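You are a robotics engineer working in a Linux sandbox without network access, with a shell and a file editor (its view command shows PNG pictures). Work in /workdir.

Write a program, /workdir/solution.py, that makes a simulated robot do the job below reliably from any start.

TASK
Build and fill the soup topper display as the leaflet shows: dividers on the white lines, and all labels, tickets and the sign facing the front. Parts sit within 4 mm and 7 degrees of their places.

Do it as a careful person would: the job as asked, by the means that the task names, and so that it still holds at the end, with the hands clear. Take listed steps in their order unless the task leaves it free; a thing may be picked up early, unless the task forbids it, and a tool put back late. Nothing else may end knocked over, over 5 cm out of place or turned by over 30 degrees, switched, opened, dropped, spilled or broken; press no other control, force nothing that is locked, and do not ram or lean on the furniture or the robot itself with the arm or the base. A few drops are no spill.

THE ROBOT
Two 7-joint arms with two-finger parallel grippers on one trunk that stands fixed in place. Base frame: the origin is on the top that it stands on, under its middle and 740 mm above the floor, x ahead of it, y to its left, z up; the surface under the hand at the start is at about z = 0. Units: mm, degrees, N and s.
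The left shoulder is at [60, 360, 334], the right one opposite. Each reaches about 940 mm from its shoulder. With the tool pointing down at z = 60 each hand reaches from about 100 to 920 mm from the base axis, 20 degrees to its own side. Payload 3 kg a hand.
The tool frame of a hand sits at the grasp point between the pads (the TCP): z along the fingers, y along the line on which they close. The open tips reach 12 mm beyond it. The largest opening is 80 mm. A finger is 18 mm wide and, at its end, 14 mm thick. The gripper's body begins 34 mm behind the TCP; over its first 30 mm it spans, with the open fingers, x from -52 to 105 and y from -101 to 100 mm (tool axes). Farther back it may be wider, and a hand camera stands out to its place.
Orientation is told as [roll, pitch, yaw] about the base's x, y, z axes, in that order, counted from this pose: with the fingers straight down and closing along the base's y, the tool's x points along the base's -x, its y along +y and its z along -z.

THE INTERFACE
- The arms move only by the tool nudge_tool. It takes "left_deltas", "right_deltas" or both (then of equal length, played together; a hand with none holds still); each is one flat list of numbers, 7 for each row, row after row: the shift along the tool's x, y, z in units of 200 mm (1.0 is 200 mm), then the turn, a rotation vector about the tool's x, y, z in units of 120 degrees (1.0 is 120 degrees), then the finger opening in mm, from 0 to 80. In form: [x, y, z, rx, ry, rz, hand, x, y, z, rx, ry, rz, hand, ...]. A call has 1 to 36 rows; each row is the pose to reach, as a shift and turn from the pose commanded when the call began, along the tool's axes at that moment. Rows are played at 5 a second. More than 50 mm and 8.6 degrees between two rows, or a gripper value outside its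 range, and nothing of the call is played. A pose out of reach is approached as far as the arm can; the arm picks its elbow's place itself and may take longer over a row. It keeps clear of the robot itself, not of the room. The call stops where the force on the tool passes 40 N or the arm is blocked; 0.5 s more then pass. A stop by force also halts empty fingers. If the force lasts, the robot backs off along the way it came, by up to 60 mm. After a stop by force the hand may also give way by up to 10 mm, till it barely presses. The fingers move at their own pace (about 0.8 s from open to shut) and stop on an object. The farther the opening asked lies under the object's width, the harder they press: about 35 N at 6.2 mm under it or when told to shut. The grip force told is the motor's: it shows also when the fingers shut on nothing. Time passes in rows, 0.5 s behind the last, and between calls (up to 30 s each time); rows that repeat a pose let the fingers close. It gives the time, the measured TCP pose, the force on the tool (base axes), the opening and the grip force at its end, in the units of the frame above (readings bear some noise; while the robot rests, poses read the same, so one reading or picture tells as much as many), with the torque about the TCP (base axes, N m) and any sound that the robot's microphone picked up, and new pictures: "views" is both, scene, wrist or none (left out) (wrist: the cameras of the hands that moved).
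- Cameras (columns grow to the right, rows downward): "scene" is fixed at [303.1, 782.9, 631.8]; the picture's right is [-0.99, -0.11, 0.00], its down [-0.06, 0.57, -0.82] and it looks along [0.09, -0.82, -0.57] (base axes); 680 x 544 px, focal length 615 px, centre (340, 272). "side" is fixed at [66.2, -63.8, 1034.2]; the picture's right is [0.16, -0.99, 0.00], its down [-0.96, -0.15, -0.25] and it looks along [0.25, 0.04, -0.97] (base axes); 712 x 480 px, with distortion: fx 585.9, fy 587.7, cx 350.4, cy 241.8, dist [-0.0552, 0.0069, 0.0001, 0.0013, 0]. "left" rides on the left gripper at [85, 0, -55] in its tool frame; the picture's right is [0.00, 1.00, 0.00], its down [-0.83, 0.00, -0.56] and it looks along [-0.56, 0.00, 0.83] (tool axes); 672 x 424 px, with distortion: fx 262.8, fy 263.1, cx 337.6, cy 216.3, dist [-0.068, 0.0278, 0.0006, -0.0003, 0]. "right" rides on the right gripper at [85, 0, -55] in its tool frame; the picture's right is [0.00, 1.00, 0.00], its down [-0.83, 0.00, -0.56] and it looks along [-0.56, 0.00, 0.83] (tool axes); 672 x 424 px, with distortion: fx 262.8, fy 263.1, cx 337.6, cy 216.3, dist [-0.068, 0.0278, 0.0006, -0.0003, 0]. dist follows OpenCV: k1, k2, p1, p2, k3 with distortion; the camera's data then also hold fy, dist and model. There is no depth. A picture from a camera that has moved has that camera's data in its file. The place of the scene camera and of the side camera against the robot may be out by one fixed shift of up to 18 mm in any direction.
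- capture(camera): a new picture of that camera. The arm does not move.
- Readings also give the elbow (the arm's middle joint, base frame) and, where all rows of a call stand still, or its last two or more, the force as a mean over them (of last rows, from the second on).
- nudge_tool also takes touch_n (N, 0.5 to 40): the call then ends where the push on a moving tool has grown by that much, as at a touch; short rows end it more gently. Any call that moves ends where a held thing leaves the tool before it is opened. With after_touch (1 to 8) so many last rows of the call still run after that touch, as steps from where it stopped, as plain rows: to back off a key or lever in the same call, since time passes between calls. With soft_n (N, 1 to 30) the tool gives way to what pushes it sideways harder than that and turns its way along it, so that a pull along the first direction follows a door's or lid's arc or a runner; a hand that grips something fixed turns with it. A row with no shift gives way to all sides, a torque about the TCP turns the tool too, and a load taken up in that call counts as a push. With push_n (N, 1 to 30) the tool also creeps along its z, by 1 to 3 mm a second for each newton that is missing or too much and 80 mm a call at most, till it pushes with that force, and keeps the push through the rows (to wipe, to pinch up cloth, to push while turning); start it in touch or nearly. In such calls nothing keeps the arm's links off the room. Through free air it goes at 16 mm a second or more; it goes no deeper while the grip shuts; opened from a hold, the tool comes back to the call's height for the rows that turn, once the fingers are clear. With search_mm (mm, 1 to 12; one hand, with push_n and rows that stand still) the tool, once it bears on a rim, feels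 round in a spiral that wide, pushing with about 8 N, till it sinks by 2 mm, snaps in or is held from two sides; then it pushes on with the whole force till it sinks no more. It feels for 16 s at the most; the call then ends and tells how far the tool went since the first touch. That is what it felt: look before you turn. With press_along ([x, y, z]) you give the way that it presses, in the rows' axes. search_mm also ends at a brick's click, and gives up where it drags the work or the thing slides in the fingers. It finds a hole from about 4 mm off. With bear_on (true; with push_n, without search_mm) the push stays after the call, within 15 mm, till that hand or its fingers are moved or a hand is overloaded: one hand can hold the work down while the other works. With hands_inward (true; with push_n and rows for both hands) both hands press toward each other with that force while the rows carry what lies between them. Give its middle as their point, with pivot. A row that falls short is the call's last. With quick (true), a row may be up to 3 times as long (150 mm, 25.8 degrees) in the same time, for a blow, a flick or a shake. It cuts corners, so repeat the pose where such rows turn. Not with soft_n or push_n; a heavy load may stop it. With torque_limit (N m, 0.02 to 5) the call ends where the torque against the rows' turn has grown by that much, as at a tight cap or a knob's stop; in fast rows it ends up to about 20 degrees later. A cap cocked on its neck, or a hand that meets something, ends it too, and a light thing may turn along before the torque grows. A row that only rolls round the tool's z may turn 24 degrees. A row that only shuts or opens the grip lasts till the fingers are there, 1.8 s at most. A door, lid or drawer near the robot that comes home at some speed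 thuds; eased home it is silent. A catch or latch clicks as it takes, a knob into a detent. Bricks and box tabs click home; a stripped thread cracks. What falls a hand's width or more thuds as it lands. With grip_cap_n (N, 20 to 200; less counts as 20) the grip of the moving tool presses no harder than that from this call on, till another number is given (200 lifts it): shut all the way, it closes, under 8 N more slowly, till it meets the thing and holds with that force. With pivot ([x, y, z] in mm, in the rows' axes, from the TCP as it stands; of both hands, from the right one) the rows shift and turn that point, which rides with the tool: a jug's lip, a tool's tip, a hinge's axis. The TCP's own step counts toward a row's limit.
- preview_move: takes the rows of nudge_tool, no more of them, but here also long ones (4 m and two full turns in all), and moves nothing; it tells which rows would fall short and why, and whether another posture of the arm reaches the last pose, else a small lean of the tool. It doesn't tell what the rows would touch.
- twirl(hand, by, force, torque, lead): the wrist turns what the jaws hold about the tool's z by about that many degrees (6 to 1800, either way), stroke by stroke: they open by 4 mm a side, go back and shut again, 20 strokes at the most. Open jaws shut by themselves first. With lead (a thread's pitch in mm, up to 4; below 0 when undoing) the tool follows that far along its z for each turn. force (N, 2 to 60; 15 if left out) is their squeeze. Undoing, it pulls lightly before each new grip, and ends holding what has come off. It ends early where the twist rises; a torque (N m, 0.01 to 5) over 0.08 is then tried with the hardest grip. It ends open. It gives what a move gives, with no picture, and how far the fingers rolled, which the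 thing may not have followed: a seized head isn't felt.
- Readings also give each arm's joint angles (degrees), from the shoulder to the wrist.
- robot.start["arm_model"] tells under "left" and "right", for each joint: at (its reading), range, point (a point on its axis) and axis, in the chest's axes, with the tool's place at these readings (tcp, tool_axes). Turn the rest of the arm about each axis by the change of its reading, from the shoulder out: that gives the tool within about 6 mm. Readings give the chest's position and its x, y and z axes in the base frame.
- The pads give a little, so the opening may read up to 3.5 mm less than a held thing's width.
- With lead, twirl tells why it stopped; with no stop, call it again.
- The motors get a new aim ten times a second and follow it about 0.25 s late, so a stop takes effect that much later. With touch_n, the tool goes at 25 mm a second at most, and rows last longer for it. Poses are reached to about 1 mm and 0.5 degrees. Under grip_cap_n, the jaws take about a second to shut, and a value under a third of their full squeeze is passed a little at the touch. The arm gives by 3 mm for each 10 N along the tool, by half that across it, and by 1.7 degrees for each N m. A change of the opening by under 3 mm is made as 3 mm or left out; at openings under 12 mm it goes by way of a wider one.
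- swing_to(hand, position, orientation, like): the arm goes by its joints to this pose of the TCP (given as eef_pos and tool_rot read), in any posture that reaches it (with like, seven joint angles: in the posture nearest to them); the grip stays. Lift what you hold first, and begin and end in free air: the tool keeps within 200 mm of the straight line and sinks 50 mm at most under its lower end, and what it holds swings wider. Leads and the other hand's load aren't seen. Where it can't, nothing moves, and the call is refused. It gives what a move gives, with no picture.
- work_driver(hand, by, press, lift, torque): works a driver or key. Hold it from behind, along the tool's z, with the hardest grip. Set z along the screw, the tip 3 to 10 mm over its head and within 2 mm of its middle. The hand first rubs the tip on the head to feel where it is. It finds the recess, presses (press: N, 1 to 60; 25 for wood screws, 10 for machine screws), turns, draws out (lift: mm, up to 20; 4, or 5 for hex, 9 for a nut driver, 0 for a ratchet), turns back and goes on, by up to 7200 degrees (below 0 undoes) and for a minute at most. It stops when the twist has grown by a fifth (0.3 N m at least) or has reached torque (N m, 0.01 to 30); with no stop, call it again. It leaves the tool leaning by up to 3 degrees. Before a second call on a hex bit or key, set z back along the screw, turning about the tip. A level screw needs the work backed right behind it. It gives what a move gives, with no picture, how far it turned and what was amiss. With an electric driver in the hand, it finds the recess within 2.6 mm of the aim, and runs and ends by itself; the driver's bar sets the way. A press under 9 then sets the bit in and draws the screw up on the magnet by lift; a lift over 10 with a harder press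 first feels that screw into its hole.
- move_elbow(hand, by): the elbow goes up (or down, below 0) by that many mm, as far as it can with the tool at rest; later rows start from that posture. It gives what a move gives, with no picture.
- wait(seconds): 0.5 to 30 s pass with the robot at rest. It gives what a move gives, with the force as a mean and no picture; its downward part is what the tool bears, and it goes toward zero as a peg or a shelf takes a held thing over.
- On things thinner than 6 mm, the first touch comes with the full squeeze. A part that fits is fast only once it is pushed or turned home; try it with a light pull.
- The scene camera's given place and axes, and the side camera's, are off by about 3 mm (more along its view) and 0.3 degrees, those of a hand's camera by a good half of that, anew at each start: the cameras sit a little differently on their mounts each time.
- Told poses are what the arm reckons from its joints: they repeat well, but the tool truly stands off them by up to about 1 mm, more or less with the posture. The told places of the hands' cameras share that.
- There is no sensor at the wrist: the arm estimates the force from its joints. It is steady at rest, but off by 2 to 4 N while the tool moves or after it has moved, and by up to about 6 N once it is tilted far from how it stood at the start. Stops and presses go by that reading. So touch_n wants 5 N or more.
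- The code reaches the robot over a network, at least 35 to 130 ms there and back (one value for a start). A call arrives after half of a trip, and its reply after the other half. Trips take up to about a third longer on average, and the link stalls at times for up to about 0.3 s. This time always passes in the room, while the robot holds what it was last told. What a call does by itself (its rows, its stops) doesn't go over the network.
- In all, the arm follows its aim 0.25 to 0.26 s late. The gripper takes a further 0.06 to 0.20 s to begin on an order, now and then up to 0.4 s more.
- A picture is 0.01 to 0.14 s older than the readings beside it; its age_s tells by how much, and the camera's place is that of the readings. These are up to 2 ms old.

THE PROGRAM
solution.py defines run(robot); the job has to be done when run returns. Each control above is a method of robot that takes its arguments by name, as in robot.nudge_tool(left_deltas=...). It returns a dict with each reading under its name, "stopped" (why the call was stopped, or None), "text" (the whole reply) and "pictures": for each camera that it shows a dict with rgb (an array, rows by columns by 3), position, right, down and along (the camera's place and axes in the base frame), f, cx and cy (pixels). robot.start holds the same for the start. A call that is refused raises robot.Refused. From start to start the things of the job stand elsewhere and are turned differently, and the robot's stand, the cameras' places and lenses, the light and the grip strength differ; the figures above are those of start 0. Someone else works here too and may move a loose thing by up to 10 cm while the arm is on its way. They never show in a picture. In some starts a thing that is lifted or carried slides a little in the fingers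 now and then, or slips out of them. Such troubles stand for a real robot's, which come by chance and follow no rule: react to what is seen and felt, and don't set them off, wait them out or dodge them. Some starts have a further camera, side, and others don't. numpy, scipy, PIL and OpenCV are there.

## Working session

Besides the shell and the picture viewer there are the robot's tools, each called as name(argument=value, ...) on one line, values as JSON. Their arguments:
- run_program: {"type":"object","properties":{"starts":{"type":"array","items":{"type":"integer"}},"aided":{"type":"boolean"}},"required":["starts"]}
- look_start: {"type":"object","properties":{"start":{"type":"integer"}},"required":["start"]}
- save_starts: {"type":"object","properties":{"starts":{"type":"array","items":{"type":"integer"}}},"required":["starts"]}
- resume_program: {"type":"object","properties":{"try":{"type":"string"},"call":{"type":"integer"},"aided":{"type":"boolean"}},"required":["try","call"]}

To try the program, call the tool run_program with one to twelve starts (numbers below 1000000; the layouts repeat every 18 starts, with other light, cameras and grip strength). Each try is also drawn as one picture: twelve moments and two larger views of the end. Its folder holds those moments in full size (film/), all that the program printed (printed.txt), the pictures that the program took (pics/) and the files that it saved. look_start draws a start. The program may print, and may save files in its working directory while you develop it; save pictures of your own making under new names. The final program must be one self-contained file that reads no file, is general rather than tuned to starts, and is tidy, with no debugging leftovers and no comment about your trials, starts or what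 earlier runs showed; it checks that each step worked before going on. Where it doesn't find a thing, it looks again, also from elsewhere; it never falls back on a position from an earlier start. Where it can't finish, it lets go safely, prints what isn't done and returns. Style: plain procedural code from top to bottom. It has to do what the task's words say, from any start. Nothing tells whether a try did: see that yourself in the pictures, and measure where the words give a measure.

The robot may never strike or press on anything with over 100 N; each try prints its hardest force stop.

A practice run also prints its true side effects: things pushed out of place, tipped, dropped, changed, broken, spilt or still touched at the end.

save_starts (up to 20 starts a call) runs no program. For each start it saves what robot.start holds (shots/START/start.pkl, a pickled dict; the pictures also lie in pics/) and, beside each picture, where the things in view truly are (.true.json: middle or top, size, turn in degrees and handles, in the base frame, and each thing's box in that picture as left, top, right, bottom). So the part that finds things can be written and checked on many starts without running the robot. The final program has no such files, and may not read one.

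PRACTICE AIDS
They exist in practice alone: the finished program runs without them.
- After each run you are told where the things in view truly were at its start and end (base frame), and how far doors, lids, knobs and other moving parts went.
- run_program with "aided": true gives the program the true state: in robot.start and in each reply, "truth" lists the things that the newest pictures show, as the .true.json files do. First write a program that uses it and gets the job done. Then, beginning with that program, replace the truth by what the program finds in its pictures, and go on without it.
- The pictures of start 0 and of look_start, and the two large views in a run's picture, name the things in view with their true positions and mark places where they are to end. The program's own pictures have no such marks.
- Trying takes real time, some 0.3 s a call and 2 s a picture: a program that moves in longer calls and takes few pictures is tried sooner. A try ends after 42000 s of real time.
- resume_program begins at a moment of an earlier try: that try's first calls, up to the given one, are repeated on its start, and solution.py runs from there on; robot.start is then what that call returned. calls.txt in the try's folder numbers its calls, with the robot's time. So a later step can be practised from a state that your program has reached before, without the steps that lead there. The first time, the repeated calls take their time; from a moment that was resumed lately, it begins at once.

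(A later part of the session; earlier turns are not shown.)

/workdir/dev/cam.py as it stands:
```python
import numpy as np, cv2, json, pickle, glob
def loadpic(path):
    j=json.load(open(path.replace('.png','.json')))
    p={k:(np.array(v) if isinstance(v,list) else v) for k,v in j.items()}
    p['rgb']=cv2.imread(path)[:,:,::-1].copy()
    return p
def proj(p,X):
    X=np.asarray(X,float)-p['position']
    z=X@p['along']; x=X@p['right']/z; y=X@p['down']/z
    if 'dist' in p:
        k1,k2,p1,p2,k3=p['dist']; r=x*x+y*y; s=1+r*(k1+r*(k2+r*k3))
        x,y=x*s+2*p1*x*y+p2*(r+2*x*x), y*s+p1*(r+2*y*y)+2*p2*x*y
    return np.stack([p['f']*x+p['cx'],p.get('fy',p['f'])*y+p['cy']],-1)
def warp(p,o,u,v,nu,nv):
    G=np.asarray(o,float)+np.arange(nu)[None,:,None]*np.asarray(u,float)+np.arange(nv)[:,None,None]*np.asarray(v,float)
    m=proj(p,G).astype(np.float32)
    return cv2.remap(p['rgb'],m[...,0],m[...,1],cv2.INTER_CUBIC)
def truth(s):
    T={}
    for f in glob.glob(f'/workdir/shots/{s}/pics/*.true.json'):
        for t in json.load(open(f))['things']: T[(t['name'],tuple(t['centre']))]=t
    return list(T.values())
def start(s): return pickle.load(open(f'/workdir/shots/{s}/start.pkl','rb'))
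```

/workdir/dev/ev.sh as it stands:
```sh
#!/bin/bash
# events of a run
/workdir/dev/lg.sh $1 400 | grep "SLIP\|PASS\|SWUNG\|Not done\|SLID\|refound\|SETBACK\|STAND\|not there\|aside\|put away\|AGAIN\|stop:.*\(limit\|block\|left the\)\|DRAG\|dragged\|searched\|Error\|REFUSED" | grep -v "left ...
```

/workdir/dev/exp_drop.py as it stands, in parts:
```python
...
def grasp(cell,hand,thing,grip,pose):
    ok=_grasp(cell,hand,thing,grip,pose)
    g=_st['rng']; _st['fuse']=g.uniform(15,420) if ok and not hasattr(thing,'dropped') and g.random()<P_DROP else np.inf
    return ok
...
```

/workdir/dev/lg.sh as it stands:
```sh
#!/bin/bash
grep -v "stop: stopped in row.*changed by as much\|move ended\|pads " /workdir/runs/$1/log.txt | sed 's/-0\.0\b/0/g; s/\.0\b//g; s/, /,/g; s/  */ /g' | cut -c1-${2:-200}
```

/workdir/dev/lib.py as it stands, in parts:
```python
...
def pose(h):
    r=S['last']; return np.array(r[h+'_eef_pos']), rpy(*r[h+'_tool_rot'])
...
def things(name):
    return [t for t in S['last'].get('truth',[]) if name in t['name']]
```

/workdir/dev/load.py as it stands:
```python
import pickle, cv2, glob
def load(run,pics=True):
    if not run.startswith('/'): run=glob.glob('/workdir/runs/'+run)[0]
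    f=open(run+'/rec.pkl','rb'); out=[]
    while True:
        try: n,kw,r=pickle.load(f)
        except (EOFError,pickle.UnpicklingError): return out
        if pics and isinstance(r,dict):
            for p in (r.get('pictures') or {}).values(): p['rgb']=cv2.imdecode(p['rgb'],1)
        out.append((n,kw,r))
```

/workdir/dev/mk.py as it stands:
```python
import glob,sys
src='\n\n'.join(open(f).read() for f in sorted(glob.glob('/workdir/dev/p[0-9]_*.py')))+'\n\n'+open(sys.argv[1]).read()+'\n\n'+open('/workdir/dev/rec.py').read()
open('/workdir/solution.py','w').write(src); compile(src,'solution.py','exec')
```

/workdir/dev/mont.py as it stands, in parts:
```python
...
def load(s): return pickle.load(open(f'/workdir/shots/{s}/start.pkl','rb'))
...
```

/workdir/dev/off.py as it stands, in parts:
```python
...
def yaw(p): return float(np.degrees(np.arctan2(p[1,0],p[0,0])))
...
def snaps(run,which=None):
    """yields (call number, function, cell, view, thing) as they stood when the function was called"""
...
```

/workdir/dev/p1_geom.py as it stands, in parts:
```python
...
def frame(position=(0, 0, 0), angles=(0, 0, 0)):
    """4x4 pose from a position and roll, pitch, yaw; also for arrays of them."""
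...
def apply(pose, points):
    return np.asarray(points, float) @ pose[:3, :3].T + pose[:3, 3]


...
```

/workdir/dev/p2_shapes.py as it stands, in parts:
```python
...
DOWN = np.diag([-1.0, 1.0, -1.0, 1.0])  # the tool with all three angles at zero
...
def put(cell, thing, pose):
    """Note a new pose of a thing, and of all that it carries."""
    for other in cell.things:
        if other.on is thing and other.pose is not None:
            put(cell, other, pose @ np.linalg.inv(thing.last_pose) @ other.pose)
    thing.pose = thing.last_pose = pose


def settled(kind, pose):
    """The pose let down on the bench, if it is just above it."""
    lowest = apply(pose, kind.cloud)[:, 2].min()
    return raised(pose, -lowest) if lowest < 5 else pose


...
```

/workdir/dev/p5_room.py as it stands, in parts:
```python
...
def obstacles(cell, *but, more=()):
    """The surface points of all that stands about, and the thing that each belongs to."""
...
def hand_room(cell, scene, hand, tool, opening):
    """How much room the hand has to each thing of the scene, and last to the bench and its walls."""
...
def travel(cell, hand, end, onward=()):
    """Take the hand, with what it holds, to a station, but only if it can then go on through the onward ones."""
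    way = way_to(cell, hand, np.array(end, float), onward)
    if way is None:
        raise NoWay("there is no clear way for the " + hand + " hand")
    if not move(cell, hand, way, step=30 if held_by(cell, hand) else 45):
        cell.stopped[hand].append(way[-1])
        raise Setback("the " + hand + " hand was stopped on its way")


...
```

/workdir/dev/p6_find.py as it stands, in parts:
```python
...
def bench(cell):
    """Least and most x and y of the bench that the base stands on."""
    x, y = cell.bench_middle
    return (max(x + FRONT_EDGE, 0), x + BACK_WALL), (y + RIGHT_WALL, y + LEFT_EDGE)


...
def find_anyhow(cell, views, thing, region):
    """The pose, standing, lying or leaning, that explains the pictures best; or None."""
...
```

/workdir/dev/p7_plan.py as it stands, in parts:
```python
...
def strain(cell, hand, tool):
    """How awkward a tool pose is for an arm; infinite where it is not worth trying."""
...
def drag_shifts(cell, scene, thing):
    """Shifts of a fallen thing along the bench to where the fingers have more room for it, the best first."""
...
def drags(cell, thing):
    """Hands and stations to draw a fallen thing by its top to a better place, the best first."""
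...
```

```bash
cd /workdir/dev && grep "^15" -B3 /tmp/db.txt | sed 's/there is no clear way for the/noway/g; s#/0\b##g' | cut -c1-700; cat dry.py | cut -c1-240; python3 - <<'E'
import json,glob
for s in range(18):
    for f in glob.glob('/workdir/shots/%d/pics/*.true.json'%s):
        d=json.load(open(f)); L=d if isinstance(d,list) else d.get('things',d)
        b=[x for x in L if 'block' in x['name']]
        if b: print(s,[round(v) for v in (b[0].get('centre') or b[0].get('middle'))[:2]],end='; '); break
E
```

```text
13 Rdiv Rdiv Rdiv Rdiv SLIDEr[40, -30]/11 Ryel/10 Rgre/10 Rred SLIDEr[-40, 29]/11 Lher Lher Lcro Rcro Lchi Lchi/10 Lsig 19s
14 Rdiv Rdiv Rdiv Rdiv/10 SLIDEr[110, 0] Ryel/-10 Rgre Rred SLIDEr[-110, 0] Rher Rchi>aside Lher Lcro Rcro Rchi Lchi Lsig 27s
   (out of reach left [202 -96 182] (14, [124, 6, -49, 137, -8, 44, 119]) )
15 Rdiv/10 Rdiv Rdiv Rdiv/20 SLIDEr[100, 14]/11 Ryel/10 Lcro>aside/30 Rgre/10 Rred SLIDEr[-100, -14]/12 Rher Lher Lcro Lcro SETBACK(noway left hand) SETBACK(noway left hand) SETBACK(noway left hand) SETBACK(noway left hand) Lchi Lchi Rsig 58s
# planner dry run: perfect perception, no physics, rough IK
import off; from off import *
import cam
from scipy.spatial.transform import Rotation as Rot
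def fk(m,q):
    T=np.eye(4); ax=[];pt=[]
    for a,p,d in zip(m['axis'],m['point'],np.subtract(q,m['at'])):
        a=np.array(a);p=np.array(p); ax.append(T[:3,:3]@a); pt.append(apply(T,p))
        M=np.eye(4); M[:3,:3]=Rot.from_rotvec(a*d,degrees=True).as_matrix(); M[:3,3]=p-M[:3,:3]@p; T=T@M
    E=np.eye(4); E[:3,:3]=np.array(m['tool_axes']).T; E[:3,3]=m['tcp']; return T@E,np.array(ax),np.array(pt)
def ik(m,q,goal):
    goal=frame((0,0,-334))@goal; lo,hi=np.array(m['range']).T; q=np.array(q,float)
    for it in range(25):
        T,ax,pt=fk(m,q); e=np.r_[goal[:3,3]-T[:3,3],200*Rot.from_matrix(goal[:3,:3]@T[:3,:3].T).as_rotvec()]
        if np.linalg.norm(e)<.5 and it>2: return q,True
        J=np.c_[np.cross(ax,T[:3,3]-pt),200*ax].T; P=J.T@np.linalg.inv(J@J.T+30*np.eye(6))
        g=np.cross(ax,pt[3]-pt)[:,2]*(np.arange(7)<3)/1500-np.radians(np.maximum(0,q-hi+12)-np.maximum(0,lo+12-q))
        q=np.clip(q+np.degrees(np.clip(P@e+(np.eye(7)-P@J)@g*(it<3),-.3,.3)),lo,hi)
    return q,np.linalg.norm(e)<4
class Fake:
    class Refused(Exception): pass
    def __init__(s,k): s.start=cam.start(k); s.r=dict(s.start); s.truth=None; s.n=0; s.cell=None; s.w={'left':0,'right':0}
    def play(s,kw):
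        h='left' if 'left_deltas' in kw else 'right'; T=tool_at([*s.r[h+'_eef_pos'],*s.r[h+'_tool_rot']]); q=s.r[h+'_joint angles']; bad=[]
        for k,row in enumerate(np.reshape(kw[h+'_deltas'],(-1,7))):
            L=np.eye(4); L[:3,3]=row[:3]*200; L[:3,:3]=Rot.from_rotvec(row[3:6]*120,degrees=True).as_matrix(); G=T@L
            q,ok=ik(s.start['arm_model'][h],q,G)
            if not ok: bad.append((k,np.int32(q).tolist()))
        return h,G,q,row[6],bad
    def preview_move(s,**kw):
        bad=s.play(kw)[4]; return {'text':'fall short %s'%bad[:1] if bad else 'ok'}
    def nudge_tool(s,**kw):
        h,G,q,w,bad=s.play(kw); s.n+=1
        if bad: print('   (out of reach',h,np.int32(G[:3,3]),bad[0],')')
        if 'grip_cap_n' in kw: s.w[h]=s.width
        elif w>0: s.w[h]=0
        s.r={**s.r,h+'_eef_pos':G[:3,3],h+'_tool_rot':Rot.from_matrix((G@DOWN)[:3,:3]).as_euler('xyz',degrees=True),h+'_joint angles':q,h+'_grip_width':max(w,s.w[h]),'stopped':None,h+'_elbow':fk(s.start['arm_model'][h],q)[2][3]+(0,0,334)}
        return s.r
    def swing_to(s,hand,position,orientation,like):
        s.r={**s.r,hand+'_joint angles':np.array(like),hand+'_eef_pos':position,hand+'_tool_rot':orientation}; return s.r
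def setup(cell,k):
    T=cam.truth(k); P=lambda t:frame((*t['centre'][:2],0),(0,0,t['yaw']+90)); get=lambda w:[t for t in T if w in t['name']]
    d=get('divider'); base=get('display base') or [{'centre':[{0:368}.get(k,0),8],'yaw':-90}]
    put(cell,cell.base,frame((*BASES[k],0))); cell.bench_middle=np.array(BASES[k],float)
    put(cell,cell.block,frame((*np.mean([t['centre'][:2] for t in d],0),0),(0,0,d[0]['yaw']+90))); put(cell,cell.leaflet,P(get('leaflet')[0]))
    for n in PRODUCTS:
        for th,t in zip([x for x in cell.things if x.name==n],get(n.split()[0])): put(cell,th,P(t))
    parts=[(new_thing('divider',DIVIDER),p) for p in RAILS]+[(new_thing('sign',SIGN),STAND)]
    parts+=[(new_thing(c+' ticket',TICKETS[c]),p) for c,p in zip(('red','green','yellow'),HOLDERS)]
    for th,pl in parts: th.on,th.place=cell.block,pl; put(cell,th,cell.block.pose@pl); cell.things.append(th)
    for th in cell.things:
        if th.pose is None: print('   (no truth for',th.name,')'); put(cell,th,frame((BASES[k][0]+200,BASES[k][1]-450,0)))
    return True
import json,os
BASES={}
for k in range(18):
    b=[t for t in cam.truth(k) if 'display base' in t['name']]
    BASES[k]=b[0]['centre'][:2] if b else None
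BASES.update({int(k):v for k,v in json.load(open('/workdir/dev/bases.json')).items()} if os.path.exists('/workdir/dev/bases.json') else {})
def blind(R,out):
    off.look=lambda c,h:Record(camera=np.eye(4))
    for n in ('locate','locate_load','has_given_way'): setattr(off,n,lambda *a,**kw:0)
    off.locate_carrier=lambda c,v,t:t.pose; off.outline=lambda *a:[]; off.check_around=lambda *a:True
    def pk(cell,plan,f=pick_up):
        g=seat_pose(plan.seat); out.append('%s%s%s/%d%s'%(plan.hand[0].upper(),plan.thing.name[:3],'>lift' if plan.seat.carrier is IN_THE_AIR else '' if plan.seat.carrier is cell.base else '>aside',round(plan.take.stations[2][4]),'e' if pla
    def gr(cell,hand,thing,grip,pose,f=grasp): R.width=grip.width; return f(cell,hand,thing,grip,pose)
    def la(cell,t,b,n,f=look_around):
        w=cell.working; v=f(cell,t,b,n); out.append('(%d views)'%len(v)) if len(v)<n else out.append('(sw)') if w!=cell.working else 0; return v
    def sw(cell,hand,grip,goal,f=slide_with): R.width=17; a=cell.block.pose.copy(); f(cell,hand,grip,goal); R.w[hand]=0; out.append('SLIDE%s%s/%d'%(hand[0],np.int32((cell.block.pose-a)[:2,3]).tolist(),gap(a,cell.block.pose)[1]))
    off.slide_with=sw; off.pick_up=pk; off.grasp=gr; off.look_around=la
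    def rc(cell,*a,f=draw_up): sys.exc_info()[1] and out.append('SETBACK(%s)'%sys.exc_info()[1]); return f(cell,*a)
    if __name__=='__main__': off.draw_up=rc
    off.feel_to=lambda c,h,t,step,force=7,f=feel_to: 0 if step==1 else f(c,h,t,step,force)
if __name__=='__main__':
  off.VERB='v' in sys.argv
  for k in [int(a) for a in sys.argv[1:] if a!='v']:
    R=Fake(k); t0=time.time(); out=[]
    off.take_stock=lambda c:setup(c,k); blind(R,out)
    try: off.run(R)
    except Exception: import traceback; traceback.print_exc()
    print(k,' '.join(out),'%ds'%(time.time()-t0),flush=True)
0 [371, 265]; 2 [323, 297]; 7 [400, 239]; 13 [324, 274]; 16 [382, 250]; 
```

```bash
cd /workdir/dev && cat p3_move.py | sed -n 1,179p
```

```text
# ---------------------------------------------------------------- moving the arms

SIDE = {"left": 1, "right": -1}
OTHER = {"left": "right", "right": "left"}


def tool_at(station):
    """Tool pose of a station: x, y, z, roll, pitch and a yaw that is not wrapped."""
    return frame(station[:3], station[3:]) @ DOWN


def tool_now(cell, hand):
    return tool_at([*cell.readings[hand + "_eef_pos"], *cell.readings[hand + "_tool_rot"]])


def joints_now(cell, hand):
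    return np.array(cell.readings[hand + "_joint angles"])


def station_of(cell, hand, pose, roll_joint=-45.0):
    """The station of a tool pose whose yaw keeps the last joint nearest to the given angle."""
    angles = Rotation.from_matrix((pose @ DOWN)[:3, :3]).as_euler("xyz", degrees=True)
    outward = apply(pose, (0, 0, -200)) - cell.shoulder[hand]
    middle = np.degrees(np.arctan2(outward[1], outward[0])) + SIDE[hand] * roll_joint
    return np.r_[pose[:3, 3], angles[:2], middle + wrap(angles[2] - middle)]


def station_now(cell, hand):
    return station_of(cell, hand, tool_now(cell, hand), joints_now(cell, hand)[6])


def between(stations, step, turn):
    """Stations along a path, without its first, no farther apart than step and turn."""
    path = []
    for a, b in zip(stations, stations[1:]):
        change = np.subtract(b, a)
        count = int(max(np.linalg.norm(change[:3]) / step, np.linalg.norm(change[3:] * (2, 1, 1)) / turn)) + 1
        path += [a + change * (k + 1) / count for k in range(count)]
    return path


def rows_for(cell, hand, path):
    """The rows for a path; their rotation vectors go on growing beyond half a turn."""
    back, turn, rows = np.linalg.inv(tool_now(cell, hand)), np.zeros(3), []
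    for station in path:
        local = back @ tool_at(station)
        short = Rotation.from_matrix(local[:3, :3]).as_rotvec(degrees=True)
        turn = min(short, short - 360 * unit(short), key=lambda way: np.linalg.norm(way - turn))
        rows += [*local[:3, 3] / 200, *turn / 120, cell.opening[hand]]
    return {hand + "_deltas": [float(value) for value in rows]}


def move(cell, hand, stations, step=40.0, **options):
    """Go through the stations; True if the hand got to the last one without a stop."""
    cell.parked[hand] = False
    path = between([station_now(cell, hand), *stations], step, 7.5)
    path.append(path[-1])
    while path:
        count = len(path) if len(path) <= 22 else 20
        goal = tool_at(path[count - 1])
        leeway = 3 + 0.015 * gap(tool_now(cell, hand), goal)[0]
        cell.readings = cell.robot.nudge_tool(**rows_for(cell, hand, path[:count]), **options)
        follow_load(cell, hand)
        shift, turn = gap(tool_now(cell, hand), goal)
        if cell.readings["stopped"] or shift > leeway or turn > 2.5:
            log("   move ended", hand, shift, turn, path[count - 1], joints_now(cell, hand), cell.readings[hand + "_ft_force"])  #dev
            return False
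        path = path[count:]
    return True


def go(cell, hand, *tools, step=25):
    """A short straight move through tool poses."""
    joint = joints_now(cell, hand)[6]
    if not move(cell, hand, [station_of(cell, hand, tool, joint) for tool in tools], step):
        raise Setback("the " + hand + " hand was stopped")


def feel_to(cell, hand, tool, step, force=7):
    """Go to a tool pose, but stop at a touch; gives how far short of it the hand ends."""
    way = unit((tool - tool_now(cell, hand))[:3, 3])
    move(cell, hand, [station_of(cell, hand, tool, joints_now(cell, hand)[6])], step, touch_n=force)
    return (tool - tool_now(cell, hand))[:3, 3] @ way


def straight_down(cell, hand):
    """Which way is down, in the tool's axes."""
    return (-tool_now(cell, hand)[2, :3]).tolist()


def held_by(cell, hand):
    return next((thing for thing in cell.things if thing.hand == hand), None)


def grips_well(cell, hand, grip):
    return max(0.6, grip.width - 5) < cell.readings[hand + "_grip_width"] < min(1.5 * grip.width, grip.width + 3)


def follow_load(cell, hand):
    """Note where the hand has taken its load, and whether it still has it."""
    thing = held_by(cell, hand)
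    if thing is not None:
        put(cell, thing, tool_now(cell, hand) @ thing.in_tool)
        if not grips_well(cell, hand, thing.grip) or "left the tool" in (cell.readings["stopped"] or ""):
            log("SLIP", thing.name, thing.pose[:3, 3], cell.readings[hand + "_grip_width"])  #dev
            lose(thing)
            raise Setback("the " + thing.name + " left the fingers")


def set_fingers(cell, hand, opening, **options):
    """Open or shut the fingers on the spot."""
    cell.opening[hand] = float(np.clip(opening, 0, 80))
    cell.readings = cell.robot.nudge_tool(**rows_for(cell, hand, [station_now(cell, hand)] * 3), **options)


def arm_model(start, hand):
    """An arm's joints and its tool, as they stand at the start, in the base frame."""
    told, chest = start["arm_model"][hand], frame(start["chest position"])
    chest[:3, :3] = np.transpose(start["chest axes"])
    return Record(at=np.array(told["at"]), limits=np.transpose(told["range"]),
                  points=apply(chest, told["point"]), axes=unit(told["axis"] @ chest[:3, :3].T),
                  tool=chest @ from_axes(told["tcp"], *told["tool_axes"][1:]))


def arm_pose(arm, angles):
    """The tool's pose at these joint angles, and the axis and the place of each joint."""
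    links = np.tile(np.eye(4), (8, 1, 1))
    links[1:, :3, :3] = Rotation.from_rotvec(arm.axes * (angles - arm.at)[:, None], degrees=True).as_matrix()
    links[1:, :3, 3] = arm.points - np.einsum("kij,kj->ki", links[1:, :3, :3], arm.points)
    for k in range(1, 8):
        links[k] = links[k - 1] @ links[k]
    axes, points = [np.einsum("kij,kj->ki", links[:7, :3, :3], part) for part in (arm.axes, arm.points)]
    return links[7] @ arm.tool, axes, points + links[:7, :3, 3]


def elbow_limit(cell, hand):
    """The least y for an elbow, which keeps it off the wall on the right."""
    return min(bench(cell)[1][0] + 122, cell.readings[hand + "_elbow"][1] - 3)


def joints_for(cell, hand, angles, goal, free=np.ones(7)):
    """The nearest joint angles for a tool pose close by; None if out of reach or the elbow nears the wall."""
    arm, stretched = cell.arm[hand], angles[3] < 55
    for _ in range(5 if stretched else 2):
        tool, axes, points = arm_pose(arm, angles)
        turn = Rotation.from_matrix(goal[:3, :3] @ tool[:3, :3].T).as_rotvec()
        error = np.r_[(goal - tool)[:3, 3] / 1000, turn]
        rates = np.c_[np.cross(axes, tool[:3, 3] - points) / 1000, axes].T * free
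        wanted = angles + np.degrees(np.linalg.pinv(rates) @ error)
        rates[:, wanted != np.clip(wanted, *arm.limits)] = 0
        angles = np.clip(angles + np.degrees(np.linalg.pinv(rates) @ error), *arm.limits)
    if points[3, 1] < elbow_limit(cell, hand) or np.linalg.norm(error[:3]) > 0.02 or np.linalg.norm(turn) > 0.1:
        if free.all(): log("   arm cannot follow", hand, goal[:3, 3], np.int32(angles), points[3, 1])  #dev
        return None
    return angles


def arm_follows(cell, hand, stations):
    """Whether the arm, moving its joints as little as it can, gets along a way."""
    angles = joints_now(cell, hand)
    for station in between([station_now(cell, hand), *stations], 40, 10):
        angles = joints_for(cell, hand, angles, tool_at(station))
        if angles is None:
            return False
    return True


def in_reach(cell, hand, stations):
    """Whether the arm can go through the stations, by our own reckoning and by the robot's."""
    if not arm_follows(cell, hand, stations):
        return False
    paths = [between([station_now(cell, hand), *stations], 400, turn) for turn in (25, 40, 60)]
    path = next((path for path in paths if len(path) <= 36), paths[-1])
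    try:
        text = cell.robot.preview_move(**rows_for(cell, hand, path))["text"]
    except cell.robot.Refused:
        return False
    if "fall short" in text: log("   preview:", len(path), text[:170])  #dev
    return "fall short" not in text
```

```bash
cd /workdir && sed "s/g.random()<P_DROP/g.random()<(0.7 if 'ticket' in thing.name else 0.3*(thing.name=='divider'))/; s/SEED=2/SEED=5/" dev/exp_drop.py > dev/exp_drop2.py && python3 dev/mk.py dev/exp_drop2.py && python3 -c "import solution" && wc -l solution.py
```

```text
2657 solution.py
```

run_program(starts=[91,93,96,105], aided=true)

```text
start 91: the program ran to its end; ended at 1829 s after 1043 calls; force stops 0; side effects: none; picture: runs/039_start91/film.png
truly, at the start (base frame, mm): lane divider middle [363.0, 312.0, 29.0], turned -95.0 degrees; lane divider middle [359.0, 270.0, 29.0], turned -95.0 degrees; lane divider middle [355.0, 228.0, 29.0], turned -95.0 degrees; lane divider middle [351.0, 186.0, 29.0], turned -95.0 degrees; header sign middle [457.0, 239.0, 83.0], turned -95.0 degrees; herb salt carton middle [257.0, -46.0, 31.0], turned 2.0 degrees; herb salt carton middle [459.0, -130.0, 31.0], turned 4.0 degrees; green price ticket middle [259.0, 258.0, 30.0], turned -95.0 degrees; crouton carton middle [362.0, -149.0, 46.0], turned 70.0 degrees; crouton carton middle [458.0, -331.0, 46.0], turned -45.0 degrees; yellow price ticket middle [265.0, 321.0, 30.0], turned -95.0 degrees; chili oil bottle middle [460.0, -203.0, 53.0], turned 155.0 degrees; chili oil bottle middle [555.0, -295.0, 53.0], turned -112.0 degrees; red price ticket middle [253.0, 195.0, 30.0], turned -95.0 degrees; parts block middle [357.0, 249.0, 18.0], turned -95.0 degrees; leaflet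 middle [645.0, -5.0, 133.0], turned -96.0 degrees
truly, at the end (base frame, mm): lane divider middle [418.0, 78.0, 31.0], turned 91.0 degrees; lane divider middle [419.0, -30.0, 31.0], turned -89.0 degrees; lane divider middle [419.0, 30.0, 31.0], turned 91.0 degrees; lane divider middle [418.0, -65.0, 31.0], turned -89.0 degrees; header sign middle [494.0, 7.0, 85.0], turned -89.0 degrees; herb salt carton middle [439.0, -47.0, 43.0], turned -89.0 degrees; herb salt carton middle [397.0, -47.0, 43.0], turned -90.0 degrees; green price ticket middle [340.0, -48.0, 32.0], turned -89.0 degrees; crouton carton middle [441.0, 2.0, 58.0], turned -89.0 degrees; crouton carton middle [397.0, 0.0, 58.0], turned -89.0 degrees; yellow price ticket middle [339.0, 0.0, 32.0], turned -90.0 degrees; chili oil bottle middle [440.0, 56.0, 65.0], turned -87.0 degrees; chili oil bottle middle [397.0, 54.0, 65.0], turned -88.0 degrees; red price ticket middle [338.0, 54.0, 32.0], turned -89.0 degrees

start 93: the program ran to its end; ended at 781 s after 510 calls; force stops 0; side effects: none; picture: runs/039_start93/film.png
truly, at the start (base frame, mm): lane divider middle [286.0, 307.0, 29.0], turned -97.0 degrees; lane divider middle [282.0, 265.0, 29.0], turned -97.0 degrees; lane divider middle [277.0, 224.0, 29.0], turned -97.0 degrees; lane divider middle [272.0, 182.0, 29.0], turned -97.0 degrees; header sign middle [379.0, 233.0, 83.0], turned -97.0 degrees; herb salt carton middle [201.0, 103.0, 31.0], turned -92.0 degrees; herb salt carton middle [276.0, -152.0, 31.0], turned -47.0 degrees; green price ticket middle [182.0, 256.0, 30.0], turned -97.0 degrees; crouton carton middle [244.0, -11.0, 46.0], turned -135.0 degrees; crouton carton middle [578.0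, -326.0, 46.0], turned -1.0 degrees; yellow price ticket middle [189.0, 318.0, 30.0], turned -97.0 degrees; chili oil bottle middle [470.0, -190.0, 53.0], turned -67.0 degrees; chili oil bottle middle [408.0, -356.0, 53.0], turned 51.0 degrees; red price ticket middle [174.0, 193.0, 30.0], turned -97.0 degrees; leaflet middle [652.0, 128.0, 133.0], turned -89.0 degrees; display base middle [418.0, 8.0, 20.0], turned -90.0 degrees
truly, at the end (base frame, mm): lane divider middle [417.0, 80.0, 31.0], turned -90.0 degrees; lane divider middle [417.0, 32.0, 31.0], turned -90.0 degrees; lane divider middle [417.0, -28.0, 31.0], turned -90.0 degrees; lane divider middle [417.0, -64.0, 31.0], turned -90.0 degrees; header sign middle [491.0, 8.0, 85.0], turned -90.0 degrees; herb salt carton middle [440.0, -45.0, 43.0], turned -90.0 degrees; herb salt carton middle [396.0, -46.0, 43.0], turned -90.0 degrees; green price ticket middle [339.0, -46.0, 32.0], turned -90.0 degrees; crouton carton middle [397.0, 1.0, 58.0], turned -90.0 degrees; crouton carton middle [440.0, 4.0, 58.0], turned -90.0 degrees; yellow price ticket middle [339.0, 2.0, 32.0], turned -90.0 degrees; chili oil bottle middle [440.0, 57.0, 65.0], turned -89.0 degrees; chili oil bottle middle [398.0, 56.0, 65.0], turned -89.0 degrees; red price ticket middle [339.0, 56.0, 32.0], turned -90.0 degrees; drying board middle [298.0, 800.0, 20.0], turned -90.0 degrees

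start 96: the program ran to its end; ended at 1053 s after 639 calls; force stops 0; side effects: none; picture: runs/039_start96/film.png
truly, at the start (base frame, mm): lane divider middle [345.0, 237.0, 29.0], turned -91.0 degrees; lane divider middle [344.0, 195.0, 29.0], turned -91.0 degrees; lane divider middle [343.0, 153.0, 29.0], turned -91.0 degrees; lane divider middle [342.0, 111.0, 29.0], turned -91.0 degrees; header sign middle [444.0, 172.0, 83.0], turned -91.0 degrees; herb salt carton middle [316.0, -421.0, 31.0], turned 174.0 degrees; herb salt carton middle [467.0, -278.0, 31.0], turned -153.0 degrees; green price ticket middle [246.0, 176.0, 30.0], turned -91.0 degrees; crouton carton middle [486.0, -361.0, 46.0], turned -52.0 degrees; crouton carton middle [169.0, -227.0, 46.0], turned -100.0 degrees; yellow price ticket middle [247.0, 239.0, 30.0], turned -91.0 degrees; chili oil bottle middle [349.0, -192.0, 53.0], turned 6.0 degrees; chili oil bottle middle [344.0, -319.0, 53.0], turned -36.0 degrees; red price ticket middle [244.0, 114.0, 30.0], turned -91.0 degrees; leaflet middle [585.0, 32.0, 133.0], turned -88.0 degrees; parts block middle [344.0, 174.0, 18.0], turned -91.0 degrees
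truly, at the end (base frame, mm): lane divider middle [369.0, 31.0, 31.0], turned -90.0 degrees; lane divider middle [368.0, -17.0, 31.0], turned -90.0 degrees; lane divider middle [368.0, -78.0, 31.0], turned 90.0 degrees; lane divider middle [368.0, -114.0, 31.0], turned 90.0 degrees; header sign middle [442.0, -41.0, 85.0], turned -90.0 degrees; herb salt carton middle [346.0, -96.0, 43.0], turned -90.0 degrees; herb salt carton middle [390.0, -95.0, 43.0], turned -90.0 degrees; green price ticket middle [289.0, -96.0, 32.0], turned -90.0 degrees; crouton carton middle [389.0, -47.0, 58.0], turned -90.0 degrees; crouton carton middle [346.0, -47.0, 58.0], turned -90.0 degrees; yellow price ticket middle [289.0, -47.0, 32.0], turned -90.0 degrees; chili oil bottle middle [390.0, 6.0, 65.0], turned -89.0 degrees; chili oil bottle middle [347.0, 7.0, 65.0], turned -91.0 degrees; red price ticket middle [289.0, 7.0, 32.0], turned -90.0 degrees; drying board middle [248.0, 750.0, 20.0], turned -90.0 degrees

start 105: the program ran to its end; ended at 732 s after 386 calls; force stops 0; side effects: none; picture: runs/039_start105/film.png
truly, at the start (base frame, mm): lane divider middle [185.0, 230.0, 29.0], turned -88.0 degrees; lane divider middle [186.0, 188.0, 29.0], turned -88.0 degrees; lane divider middle [188.0, 146.0, 29.0], turned -88.0 degrees; lane divider middle [189.0, 104.0, 29.0], turned -88.0 degrees; header sign middle [287.0, 171.0, 83.0], turned -88.0 degrees; herb salt carton middle [402.0, -366.0, 31.0], turned -86.0 degrees; herb salt carton middle [223.0, -401.0, 31.0], turned 121.0 degrees; green price ticket middle [89.0, 164.0, 30.0], turned -88.0 degrees; crouton carton middle [79.0, -106.0, 46.0], turned -136.0 degrees; crouton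 carton middle [81.0, -238.0, 46.0], turned -12.0 degrees; yellow price ticket middle [87.0, 227.0, 30.0], turned -88.0 degrees; chili oil bottle middle [186.0, -252.0, 53.0], turned 149.0 degrees; chili oil bottle middle [346.0, -243.0, 53.0], turned -119.0 degrees; red price ticket middle [91.0, 101.0, 30.0], turned -88.0 degrees; leaflet middle [510.0, 25.0, 133.0], turned -97.0 degrees; display base middle [268.0, -42.0, 20.0], turned -90.0 degrees
truly, at the end (base frame, mm): lane divider middle [267.0, 30.0, 31.0], turned 90.0 degrees; lane divider middle [268.0, -17.0, 31.0], turned 90.0 degrees; lane divider middle [267.0, -78.0, 31.0], turned -90.0 degrees; lane divider middle [268.0, -114.0, 31.0], turned -90.0 degrees; header sign middle [385.0, 207.0, 83.0], turned -76.0 degrees; herb salt carton middle [402.0, -366.0, 31.0], turned -86.0 degrees; herb salt carton middle [223.0, -401.0, 31.0], turned 121.0 degrees; green price ticket middle [191.0, 160.0, 30.0], turned -76.0 degrees; crouton carton middle [79.0, -106.0, 46.0], turned -136.0 degrees; crouton carton middle [81.0, -238.0, 46.0], turned -12.0 degrees; yellow price ticket middle [597.0, -275.0, 2.0], turned -173.0 degrees; chili oil bottle middle [186.0, -252.0, 53.0], turned 149.0 degrees; chili oil bottle middle [346.0, -243.0, 53.0], turned -119.0 degrees; red price ticket middle [206.0, 99.0, 30.0], turned -76.0 degrees
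Not done: yellow ticket, green ticket, red ticket, herb carton, herb carton, crouton carton, crouton carton, chili bottle, chili bottle, sign, putting the block back (the fallen yellow ticket cannot be taken up)
```

```bash
cd /workdir && for s in 105 91; do echo == $s; bash dev/ev.sh 039_start$s 150 | head -60; done
```

```text
== 105
[37] searched: [-1.2,-0.7,8.7] [1.7,2.1,1]
[38] held divider 1 ERR [3.1,0.4,-2.2] -0.2 tilt 1.8/10 SLID [0,0,6]
[40] held divider 1 ERR [2.8,-0.2,-1.5] -0.2 tilt 0.1/8 SLID [0,3,9]
[42] held divider 2 ERR [3.4,0.1,-2.1] -0.2 tilt 0.1/8 SLID [0,3,9]
[49] searched: [1.3,-0.2,-3.3] [0.9,2.6,1.6]
[50] held divider 1 ERR [1.4,0.1,-4.5] 0 tilt 0.2/0 SLID [0,-2,-2]
[69] SLIP divider [215.8,71.3,89.1] 18.1
[85] refound divider [196.3,127.7,26.6] up [0,-1,0] None ERR [0.3,-0.3,1.6] 74 tilt 89.4/90
[85] STAND UP divider
[101] PASS divider right [363.5,-6.7,216.9,57.2,-0.3,-0.3] [434.5,5.4,223.5,-32.7,-0.2,-0.2]
[112] put away divider [267.6,-78.1,11.4] 0.1
[193] SLIDE right [187.6,147.5,25,0,10,1.9] [292,163.1,25,0,10,13.9]
[220] SLIP yellow ticket [197.8,-24.6,69.5] 16.5
[252] refound yellow ticket [183.5,42.5,14.6] up [1,0,0] None ERR [-0.5,-0.5,0.6] -162 tilt 91.2/90
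[252] STAND UP yellow ticket
[261] DRAG yellow ticket right [183.5,42.5,28.3,0,0,180] [161,81.5,28.3,0,0,180]
[264] dragged [160.9,81.4,22.4,0,0,180.1] [0.1,0.6,1.7]
[285] refound yellow ticket [166.5,73.7,2.9] up [1,0,0] None ERR [0.5,-0.3,0.9] 111.8 tilt 90.7/90
[293] STAND UP yellow ticket
[312] held yellow ticket 1 ERR [-0.7,0,4.2] -151.1 tilt 90.2/88 SLID [0,5,-3]
[314] held yellow ticket 2 ERR [-0.4,0.4,4.1] -155.5 tilt 90.2/88 SLID [0,5,-3]
[335] refound yellow ticket [505.3,-288.5,2.8] up [1,0,0] None ERR [-0.7,-0.5,0.8] 145.7 tilt 91.6/90
[342] STAND UP yellow ticket
[353] SETBACK the fingers missed the yellow ticket
[386] refound yellow ticket [597,-275,3.1] up [1,0,0] None ERR [0,0,1.1] 132.5 tilt 91.4/90
[386] STAND UP yellow ticket
[386] SETBACK the fallen yellow ticket cannot be taken up
[386] STAND UP yellow ticket
[386] SETBACK the fallen yellow ticket cannot be taken up
[386] STAND UP yellow ticket
[386] SETBACK the fallen yellow ticket cannot be taken up
[386] STAND UP yellow ticket
[386] SETBACK the fallen yellow ticket cannot be taken up
[386] STAND UP yellow ticket
[386] SETBACK the fallen yellow ticket cannot be taken up
[386] STAND UP yellow ticket
[386] SETBACK the fallen yellow ticket cannot be taken up
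[386] STAND UP yellow ticket
[386] SETBACK the fallen yellow ticket cannot be taken up
[386] STAND UP yellow ticket
[386] SETBACK the fallen yellow ticket cannot be taken up
[386] STAND UP yellow ticket
[386] SETBACK the fallen yellow ticket cannot be taken up
[386] STAND UP yellow ticket
[386] SETBACK the fallen yellow ticket cannot be taken up
[386] STAND UP yellow ticket
[386] SETBACK the fallen yellow ticket cannot be taken up
[386] STAND UP yellow ticket
[386] SETBACK the fallen yellow ticket cannot be taken up
[386] STAND UP yellow ticket
[386] SETBACK the fallen yellow ticket cannot be taken up
[386] STAND UP yellow ticket
[386] SETBACK the fallen yellow ticket cannot be taken up
[386] STAND UP yellow ticket
[386] SETBACK the fallen yellow ticket cannot be taken up
== 91
[51] SLIP divider [396.4,58,115.5] 17.9
[83] refound divider [383.7,129.1,9.5] up [0.1,1,0.2] None ERR [0.7,1.1,0.5] -12.7 tilt 76.6/76
[83] STAND UP divider
[86] DRAG divider right [348.2,137.1,23,0,0,0] [309.3,114.6,23,0,0,0]
[89] dragged [310.4,116.1,16.3,0.2,-0.2,0] [3.6,2.9,7.2]
[105] refound divider [349,130.6,2.8] up [0,1,0] None ERR [1,0.6,0.8] -0.3 tilt 91.4/90
[112] STAND UP divider
[128] PASS divider right [434.9,-8,217.5,56.6,-0.4,-0.1] [364.3,6.6,222,-33.4,-0.3,0]
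[138] put away divider [417.9,-28,10.4] 0.1
[138] put away divider [417.9,32,10.4] 0.1
[194] stop 18 (left hand): the held thing left the tool; the commanded pose is now the measured one
[194] SLIP divider [393,215.8,173.4] 0
[209] refound divider [394.3,193,20.2] up [0,0.9,0.4] None ERR [0.3,1,1.2] -0.3 tilt 65.8/65
[209] STAND UP divider
[212] DRAG divider left [390.7,190.9,42.9,0,-20,30] [313.5,170.2,42.9,0,-20,30]
[215] dragged [313.4,170.8,35.8,0,-20,29.8] [-0.5,0.2,0.2]
[234] refound divider [318.5,162.6,19.6] up [-0.3,0.9,0] None ERR [0.5,0.6,1.6] -90 tilt 90.8/90
[243] STAND UP divider
[260] PASS divider right [433.8,-14,222.9,57.1,0,0.2] [366.4,14.5,218.7,-31.6,-9.8,-15.3]
[270] put away divider [350.9,187.1,10.9] 0.1
[270] put away divider [354.8,228.9,10.9] 0.1
[270] put away divider [358.6,270.7,10.9] 0.1
[270] put away divider [417.8,79.1,10.7] 0.1
[289] SLIDE left [354.8,228.9,25,0,0,-5.2] [374.8,228.9,25,0,0,-5.2]
[326] searched: [0,-2.1,0.9] [0.8,-0.6,0.5]
[349] SLIP green ticket [300.2,178.4,69.6] 17.4
[380] refound green ticket [322,282.6,11.3] up [-1,0,0] None ERR [1,0.6,-0.7] 18.6 tilt 89.6/90
[380] STAND UP green ticket
[395] stop 13 (left hand): the held thing left the tool; the commanded pose is now the measured one
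[395] SLIP green ticket [349.1,173.6,154.6] 0
[413] refound green ticket [355.1,182.1,25.8] up [1,0,0] None ERR [0.1,0.1,0.8] 30 tilt 90.6/90
[413] STAND UP green ticket
[422] put away green ticket [635,413.9,6.5] 38.7
[422] put away green ticket [585,463.9,6.5] 42
[426] held green ticket 1 ERR [-0.2,-0.2,5.6] -171.9 tilt 89.9/87 SLID [-2,5,1]
[428] held green ticket 2 ERR [0.2,-0.4,5.5] -167 tilt 89.9/87 SLID [-2,5,1]
[451] refound green ticket [605.7,465.2,2.9] up [1,0,0] None ERR [-0.3,1.2,0.9] 56.7 tilt 90.5/90
[460] STAND UP green ticket
[475] PASS green ticket left [395.6,9.3,294.2,0,-32.7,-59.6] [407.5,-11.4,304.6,0,57.4,-59.7]
[485] put away green ticket [277,258.2,10.5] 14.1
[488] put away green ticket [282.5,321,10.5] 19.3
[491] put away green ticket [277,258.2,10.5] 34.1
[514] REFUSED swing_to it found no way there; nothing moved
[517] refound green ticket [277.5,259.2,29.7] up [0,0,-1] None ERR [-0.5,1.2,-0.3] -178.4 tilt 178.5/180
[524] STAND UP green ticket
[538] PASS green ticket right [487.8,-13,222.2,0,61.7,-59.7] [472.9,12.5,218.2,0,-38.2,-59.8]
[548] put away green ticket [277.7,259.4,10] 43.1
[548] put away green ticket [283.3,322.1,10] 69
[553] held green ticket 1 ERR [0.5,4.2,1.2] 0.3 tilt 0.4/0 SLID [-4,-2,0]
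[555] held green ticket 2 ERR [-0.2,3.7,1.3] 0.2 tilt 0.5/0 SLID [-4,-2,0]
[584] refound green ticket [283.1,321.2,30.4] up [0,0,1] block ERR [0.1,1.2,0.4] -0.2 tilt 1.6/0
[605] aside: crouton carton [362.7,-147.9,0]
[647] stop 14 (right hand): the held thing left the tool; the commanded pose is now the measured one
[647] SLIP green ticket [332.4,34,87.4] 0
[650] SWUNG right [25,4,31,133,-9,51,-25] [3,2,8,119,0,58,11]
[680] refound green ticket [322.8,147.7,19.7] up [0,0,-1] None ERR [-0.2,0.7,-0.3] -179.4 tilt 179/180
[680] STAND UP green ticket
[695] PASS green ticket right [407.3,-13.5,302.3,0,62.3,-59.8] [392.1,12.2,297.3,0,-38,-59.8]
[705] put away green ticket [277.5,258.5,10.1] 42.5
[705] put away green ticket [283,321.2,10.1] 68.5
```

```bash
cd /workdir/dev && grep -n "def snaps" -A22 off.py | cut -c1-260; grep -n "stand_up\|find_anyhow" rec.py | cut -c1-200; grep -n "def hand_bounds" -A16 p5_room.py;  grep -n "def hand_room" -A24 p5_room.py
```

```text
31:def snaps(run,which=None):
32-    """yields (call number, function, cell, view, thing) as they stood when the function was called"""
33-    R=load(run); n=0; start=R[0][2] if 'left' in R[0][2]['pictures'] and 'scene' in R[0][2]['pictures'] else _pk.load(open('/workdir/shots/%s/start.pkl'%run.split('start')[1],'rb')); rd=start; pic={}; tr=None; shots={}
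34-    for name,kw,r in R[1:]:
35-        if name.startswith('snap:'):
36-            if which and name[5:]!=which: continue
37-            cell=new_cell(SimpleNamespace(start=start,truth=tr)); cell.readings=rd
38-            cell.correction,cell.grey,cell.bench_middle=kw['correction'],kw['grey'],kw['bench']
39-            cell.things=[new_thing(t[0],KINDS[t[0]],t[1]) for t in kw['things']]
40-            for th,t in zip(cell.things,kw['things']):
41-                th.on=None if t[2] is None else cell.things[t[2]]; th.place,th.hand,th.in_tool,th.grip=t[3:7]; th.grip=Record(**th.grip) if isinstance(th.grip,dict) else th.grip
42-                for q,v in t[7].items(): setattr(th,q,v)
43-            cell.base,cell.block,cell.leaflet=cell.things[:3]; cell.args=kw['args']
44-            cell.views=[]
45-            for m,camera in kw.get('views',[]):
46-                cell.readings=shots[m][1]; cell.views.append(make_view(cell,*list(shots[m][0].items())[0])); cell.views[-1].camera=camera
47-            cell.readings=rd
48-            yield n,name[5:],cell,make_view(cell,kw['hand'],pic[kw['hand']]),cell.things[kw['thing']]
49-        elif isinstance(r,dict):
50-            n+=1; tr=r.get('truth') or tr
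51-            if name=='capture': pic.update(r['pictures']); shots[n]=(r['pictures'],rd)
52-            elif 'left_eef_pos' in r: rd=r
53-def crop(im,view,pts,z=2,m=40):
55:for _n in ('locate','locate_load','find_anyhow'): _snap(_n)
6:def hand_bounds(opening):
7-    """Boxes around the hand in the tool frame, each with the margin that it keeps."""
8-    rows = [(-22, 22, -101, 101, -80, -34, 5), (-31, 31, -101, 101, -112, -65, 5),  # body
9-            (-52, -20, -18, 18, -82, -45, 3), (72, 112, -20, 20, -85, -48, 5), (25, 95, -14, 14, -115, -70, 5),
10-            (-46, 46, -90, 90, -155, -110, 5), (-52, 52, -52, 52, -290, -150, 5)]  # wrist
11-    for side in (1, -1):
12-        for x, y0, y1, z0, z1 in ((9, 0, 14, -8, 12), (10, 2, 20, -21, -8), (11, 6, 26, -34, -21)):
13-            rows.append((-x, x, *sorted(side * (opening / 2 + y) for y in (y0, y1)), z0, z1, 1))
14-    return np.array(rows, float)
15-
16-
17-@lru_cache
18-def hand_model(opening):
19-    """The hand as a thing, for the other one to keep clear of."""
20-    return model(None, (160, 200, 300), [box(*row[:6].reshape(3, 2), step=6) for row in hand_bounds(opening)])
21-
22-
70:def hand_room(cell, scene, hand, tool, opening):
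71-    """How much room the hand has to each thing of the scene, and last to the bench and its walls."""
72-    bounds = hand_bounds(opening)
73-    room = np.full(len(scene.things) + 1, 30.0)
74-    points, owners = points_within(scene, tool, (-85, -135, -320), (145, 135, 45))
75-    np.minimum.at(room, owners, (box_distance(points, bounds) - bounds[:, 6:]).min(0))
76-    np.minimum.at(room, scene.tall_owners, cdist(forearm(cell, hand, tool), scene.tall).min(0) - 68)
77-    middles = apply(tool, (bounds[:, 0:6:2] + bounds[:, 1:6:2]) / 2)
78-    halves = (bounds[:, 1:6:2] - bounds[:, 0:6:2]) / 2 @ np.abs(tool[:3, :3]).T + bounds[:, 6:]
79-    (_, back), (right, _) = bench(cell)
80-    room[-1] = min(30, (middles - halves)[:, 2].min(), back - 8 - (middles + halves)[:, 0].max(),
81-                   (middles - halves)[:, 1].min() - right - 8)
82-    return room
83-
84-
85-def foot_room(cell, tool):
86-    """How far a hand's body and camera are from the axis of the nearer arm's foot."""
87-    feet = np.array([(*shoulder[:2], tool[2, 3] - back * tool[2, 2])
88-                     for shoulder in cell.shoulder.values() for back in (50, 100)])
89-    if np.linalg.norm(feet - tool[:3, 3], axis=1).min() > 280:
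90-        return 150.0
91-    return float(box_distance((feet - tool[:3, 3]) @ tool[:3, :3], hand_bounds(0)[:4]).min())
92-
93-
94-def hands_clear(still, opening, tool, other_opening):
```

```bash
cd /workdir/dev && cat > t83.py <<'E'
from off import *
import off
for n,_,cell,v,t in snaps('039_start105','find_anyhow'): last=(n,cell,t)
n,cell,t=last; p=find_anyhow(cell,cell.views,t,cell.args[0][0]); put(cell,t,settled(t.kind,p)); print(n,bench(cell),cell.leaflet.pose[:3,3],yaw(cell.leaflet.pose))
scene=obstacles(cell,t); heart=apply(t.pose,t.kind.heart)
for pitch in (0,20,35,45,55):
    out=[]
    for turn in range(-90,91,15):
        pt=heart.copy(); pt[2]=3+abs(pitch)/6
        tool=frame(pt,(0,pitch,turn))@DOWN@frame((0,0,-12)); r=hand_room(cell,scene,'right',tool,0)
        out.append('%d:%d%s/%s'%(turn,r.min(),'w' if r.argmin()==len(r)-1 else scene.things[r.argmin()].name[0],'%.0f'%strain(cell,'right',tool)))
    print(pitch,' '.join(out))
print(len(list(islice(drags(cell,t),3))), np.int32(drag_shifts(cell,scene,t)[:5]).tolist())
E
python3 t83.py
```

```text
386 ((0, np.float64(643.2144254397999)), (np.float64(-642.412076864621), np.float64(557.587923135379))) [506.5805883   26.62144364   0.        ] -6.190593604888992
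0 -90:-67w/4 -75:-72w/0 -60:-69w/0 -45:-62w/0 -30:-51w/0 -15:-34w/0 0:-18w/0 15:-34w/0 30:-51w/0 45:-62w/0 60:-69w/0 75:-72w/0 90:-67w/0
20 -90:-67w/14 -75:-82w/14 -60:-94w/14 -45:-111w/14 -30:-124w/14 -15:-127w/14 0:-118w/14 15:-127w/14 30:-124w/14 45:-111w/14 60:-94w/14 75:-82w/14 90:-67w/14
35 -90:-67w/25 -75:-89w/24 -60:-119w/25 -45:-156w/24 -30:-179w/25 -15:-188w/24 0:-182w/25 15:-188w/24 30:-179w/25 45:-156w/24 60:-119w/25 75:-89w/24 90:-67w/25
45 -90:-67w/32 -75:-92w/32 -60:-136w/31 -45:-180w/31 -30:-209w/31 -15:-222w/32 0:-217w/35 15:-222w/35 30:-209w/33 45:-180w/31 60:-136w/31 75:-92w/32 90:-67w/32
55 -90:-67w/38 -75:-95w/39 -60:-150w/38 -45:-199w/38 -30:-232w/43 -15:-247w/50 0:-243w/53 15:-247w/54 30:-232w/51 45:-199w/44 60:-150w/38 75:-95w/39 90:-67w/38
0 [[-80, -138, 0], [-100, -173, 0], [-115, -31, 0], [-56, -56, 0], [-69, -39, 0]]
```

```bash
cd /workdir/dev && sed -i 's/for pitch in (0,20,35,45,55):/for pitch in (-10,-20,35,50,60):/; s/range(-90,91,15)/np.arange(-60,61,15)+180*(pitch>0)/' t83.py && python3 t83.py
```

```text
386 ((0, np.float64(643.2144254397999)), (np.float64(-642.412076864621), np.float64(557.587923135379))) [506.5805883   26.62144364   0.        ] -6.190593604888992
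-10 -60:-62w/14 -45:-50w/14 -30:-32w/14 -15:-21l/14 0:-22l/14 15:-18l/14 30:-32w/14 45:-50w/14 60:-62w/14
-20 -60:-56w/28 -45:-41w/28 -30:-25l/28 -15:-23l/28 0:-22l/28 15:-7l/28 30:-21w/28 45:-41w/28 60:-56w/28
35 120:-55l/25 135:-54l/24 150:-29l/25 165:-27w/24 180:-24w/25 195:-27w/27 210:-26w/46 225:-32w/inf 240:-50w/48
50 120:-51l/35 135:-47l/35 150:-40l/35 165:-26l/35 180:-15l/35 195:-4l/38 210:0w/59 225:-23w/inf 240:-43w/54
60 120:-56l/42 135:-48l/42 150:-38l/42 165:-18c/42 180:-17c/42 195:-6w/46 210:-6w/67 225:-17w/inf 240:-39w/59
0 [[-80, -138, 0], [-100, -173, 0], [-115, -31, 0], [-56, -56, 0], [-69, -39, 0]]
```

```bash
cd /workdir && cat dev/build.py && python3 dev/build.py final && cp solution.py dev/old/final040.py && wc -l solution.py && grep -n "log(\|#dev\|truth\|open(\|pickle\|swell" solution.py | head; awk 'length>120{print FILENAME":"FNR}' solution.py; python3 - <<'E'
import ast,re,collections
s=open('/workdir/solution.py').read(); t=ast.parse(s)
used=collections.Counter(n.id for n in ast.walk(t) if isinstance(n,ast.Name) and isinstance(n.ctx,ast.Load))
top=[]
for n in t.body:
    if isinstance(n,(ast.FunctionDef,ast.ClassDef)): top.append(n.name)
    elif isinstance(n,ast.Assign): top+=[m.id for m in ast.walk(n) if isinstance(m,ast.Name) and isinstance(m.ctx,ast.Store)]
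    elif isinstance(n,(ast.Import,ast.ImportFrom)): top+=[a.asname or a.name for a in n.names]
print('unused',[x for x in top if not used[x]])
for f in [n for n in t.body if isinstance(n,ast.FunctionDef)]:
    L={n.id for n in ast.walk(f) if isinstance(n,ast.Name) and isinstance(n.ctx,ast.Load)}
    S={n.id for n in ast.walk(f) if isinstance(n,ast.Name) and isinstance(n.ctx,ast.Store)}|{a.arg for n in ast.walk(f) if isinstance(n,ast.arguments) for a in n.args+[x for x in (n.vararg,n.kwarg) if x]}|{n.name for n in ast.walk(f) if isinstance(n,(ast.FunctionDef,ast.ExceptHandler)) and n is not f and n.name}
    import builtins
    if S-L-{'_'}: print(f.name,'unused',S-L-{'_'})
    if L-S-set(top)-set(dir(builtins)): print(f.name,'undefined',L-S-set(top)-set(dir(builtins)))
E
```

```text
import glob,sys
src='\n\n'.join(open(f).read() for f in sorted(glob.glob('/workdir/dev/p[0-9]_*.py')))
if 'final' in sys.argv: src='\n'.join(l for l in src.split('\n') if not l.rstrip().endswith('#dev'))
else: src+='\n\n'+open('/workdir/dev/rec.py').read()
open('/workdir/solution.py','w').write(src); compile(src,'solution.py','exec'); print(len(src.split('\n')),'lines')
2540 lines
2539 solution.py
902:    A seventh unknown is by how many pixels blur makes the lit faces swell."""
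1489:            found.append(Record(pose=pose, cost=-score - 0.3 * np.log(match * seen + 1)))
unused ['run']
every_face unused {'centre', 'normal'}
top_face unused {'centre'}
no_face unused {'centre', 'normal'}
lathe undefined {'sides'}
leaflet_model unused {'centre'}
carton_model unused {'centre'}
go undefined {'step'}
obstacles undefined {'more'}
```

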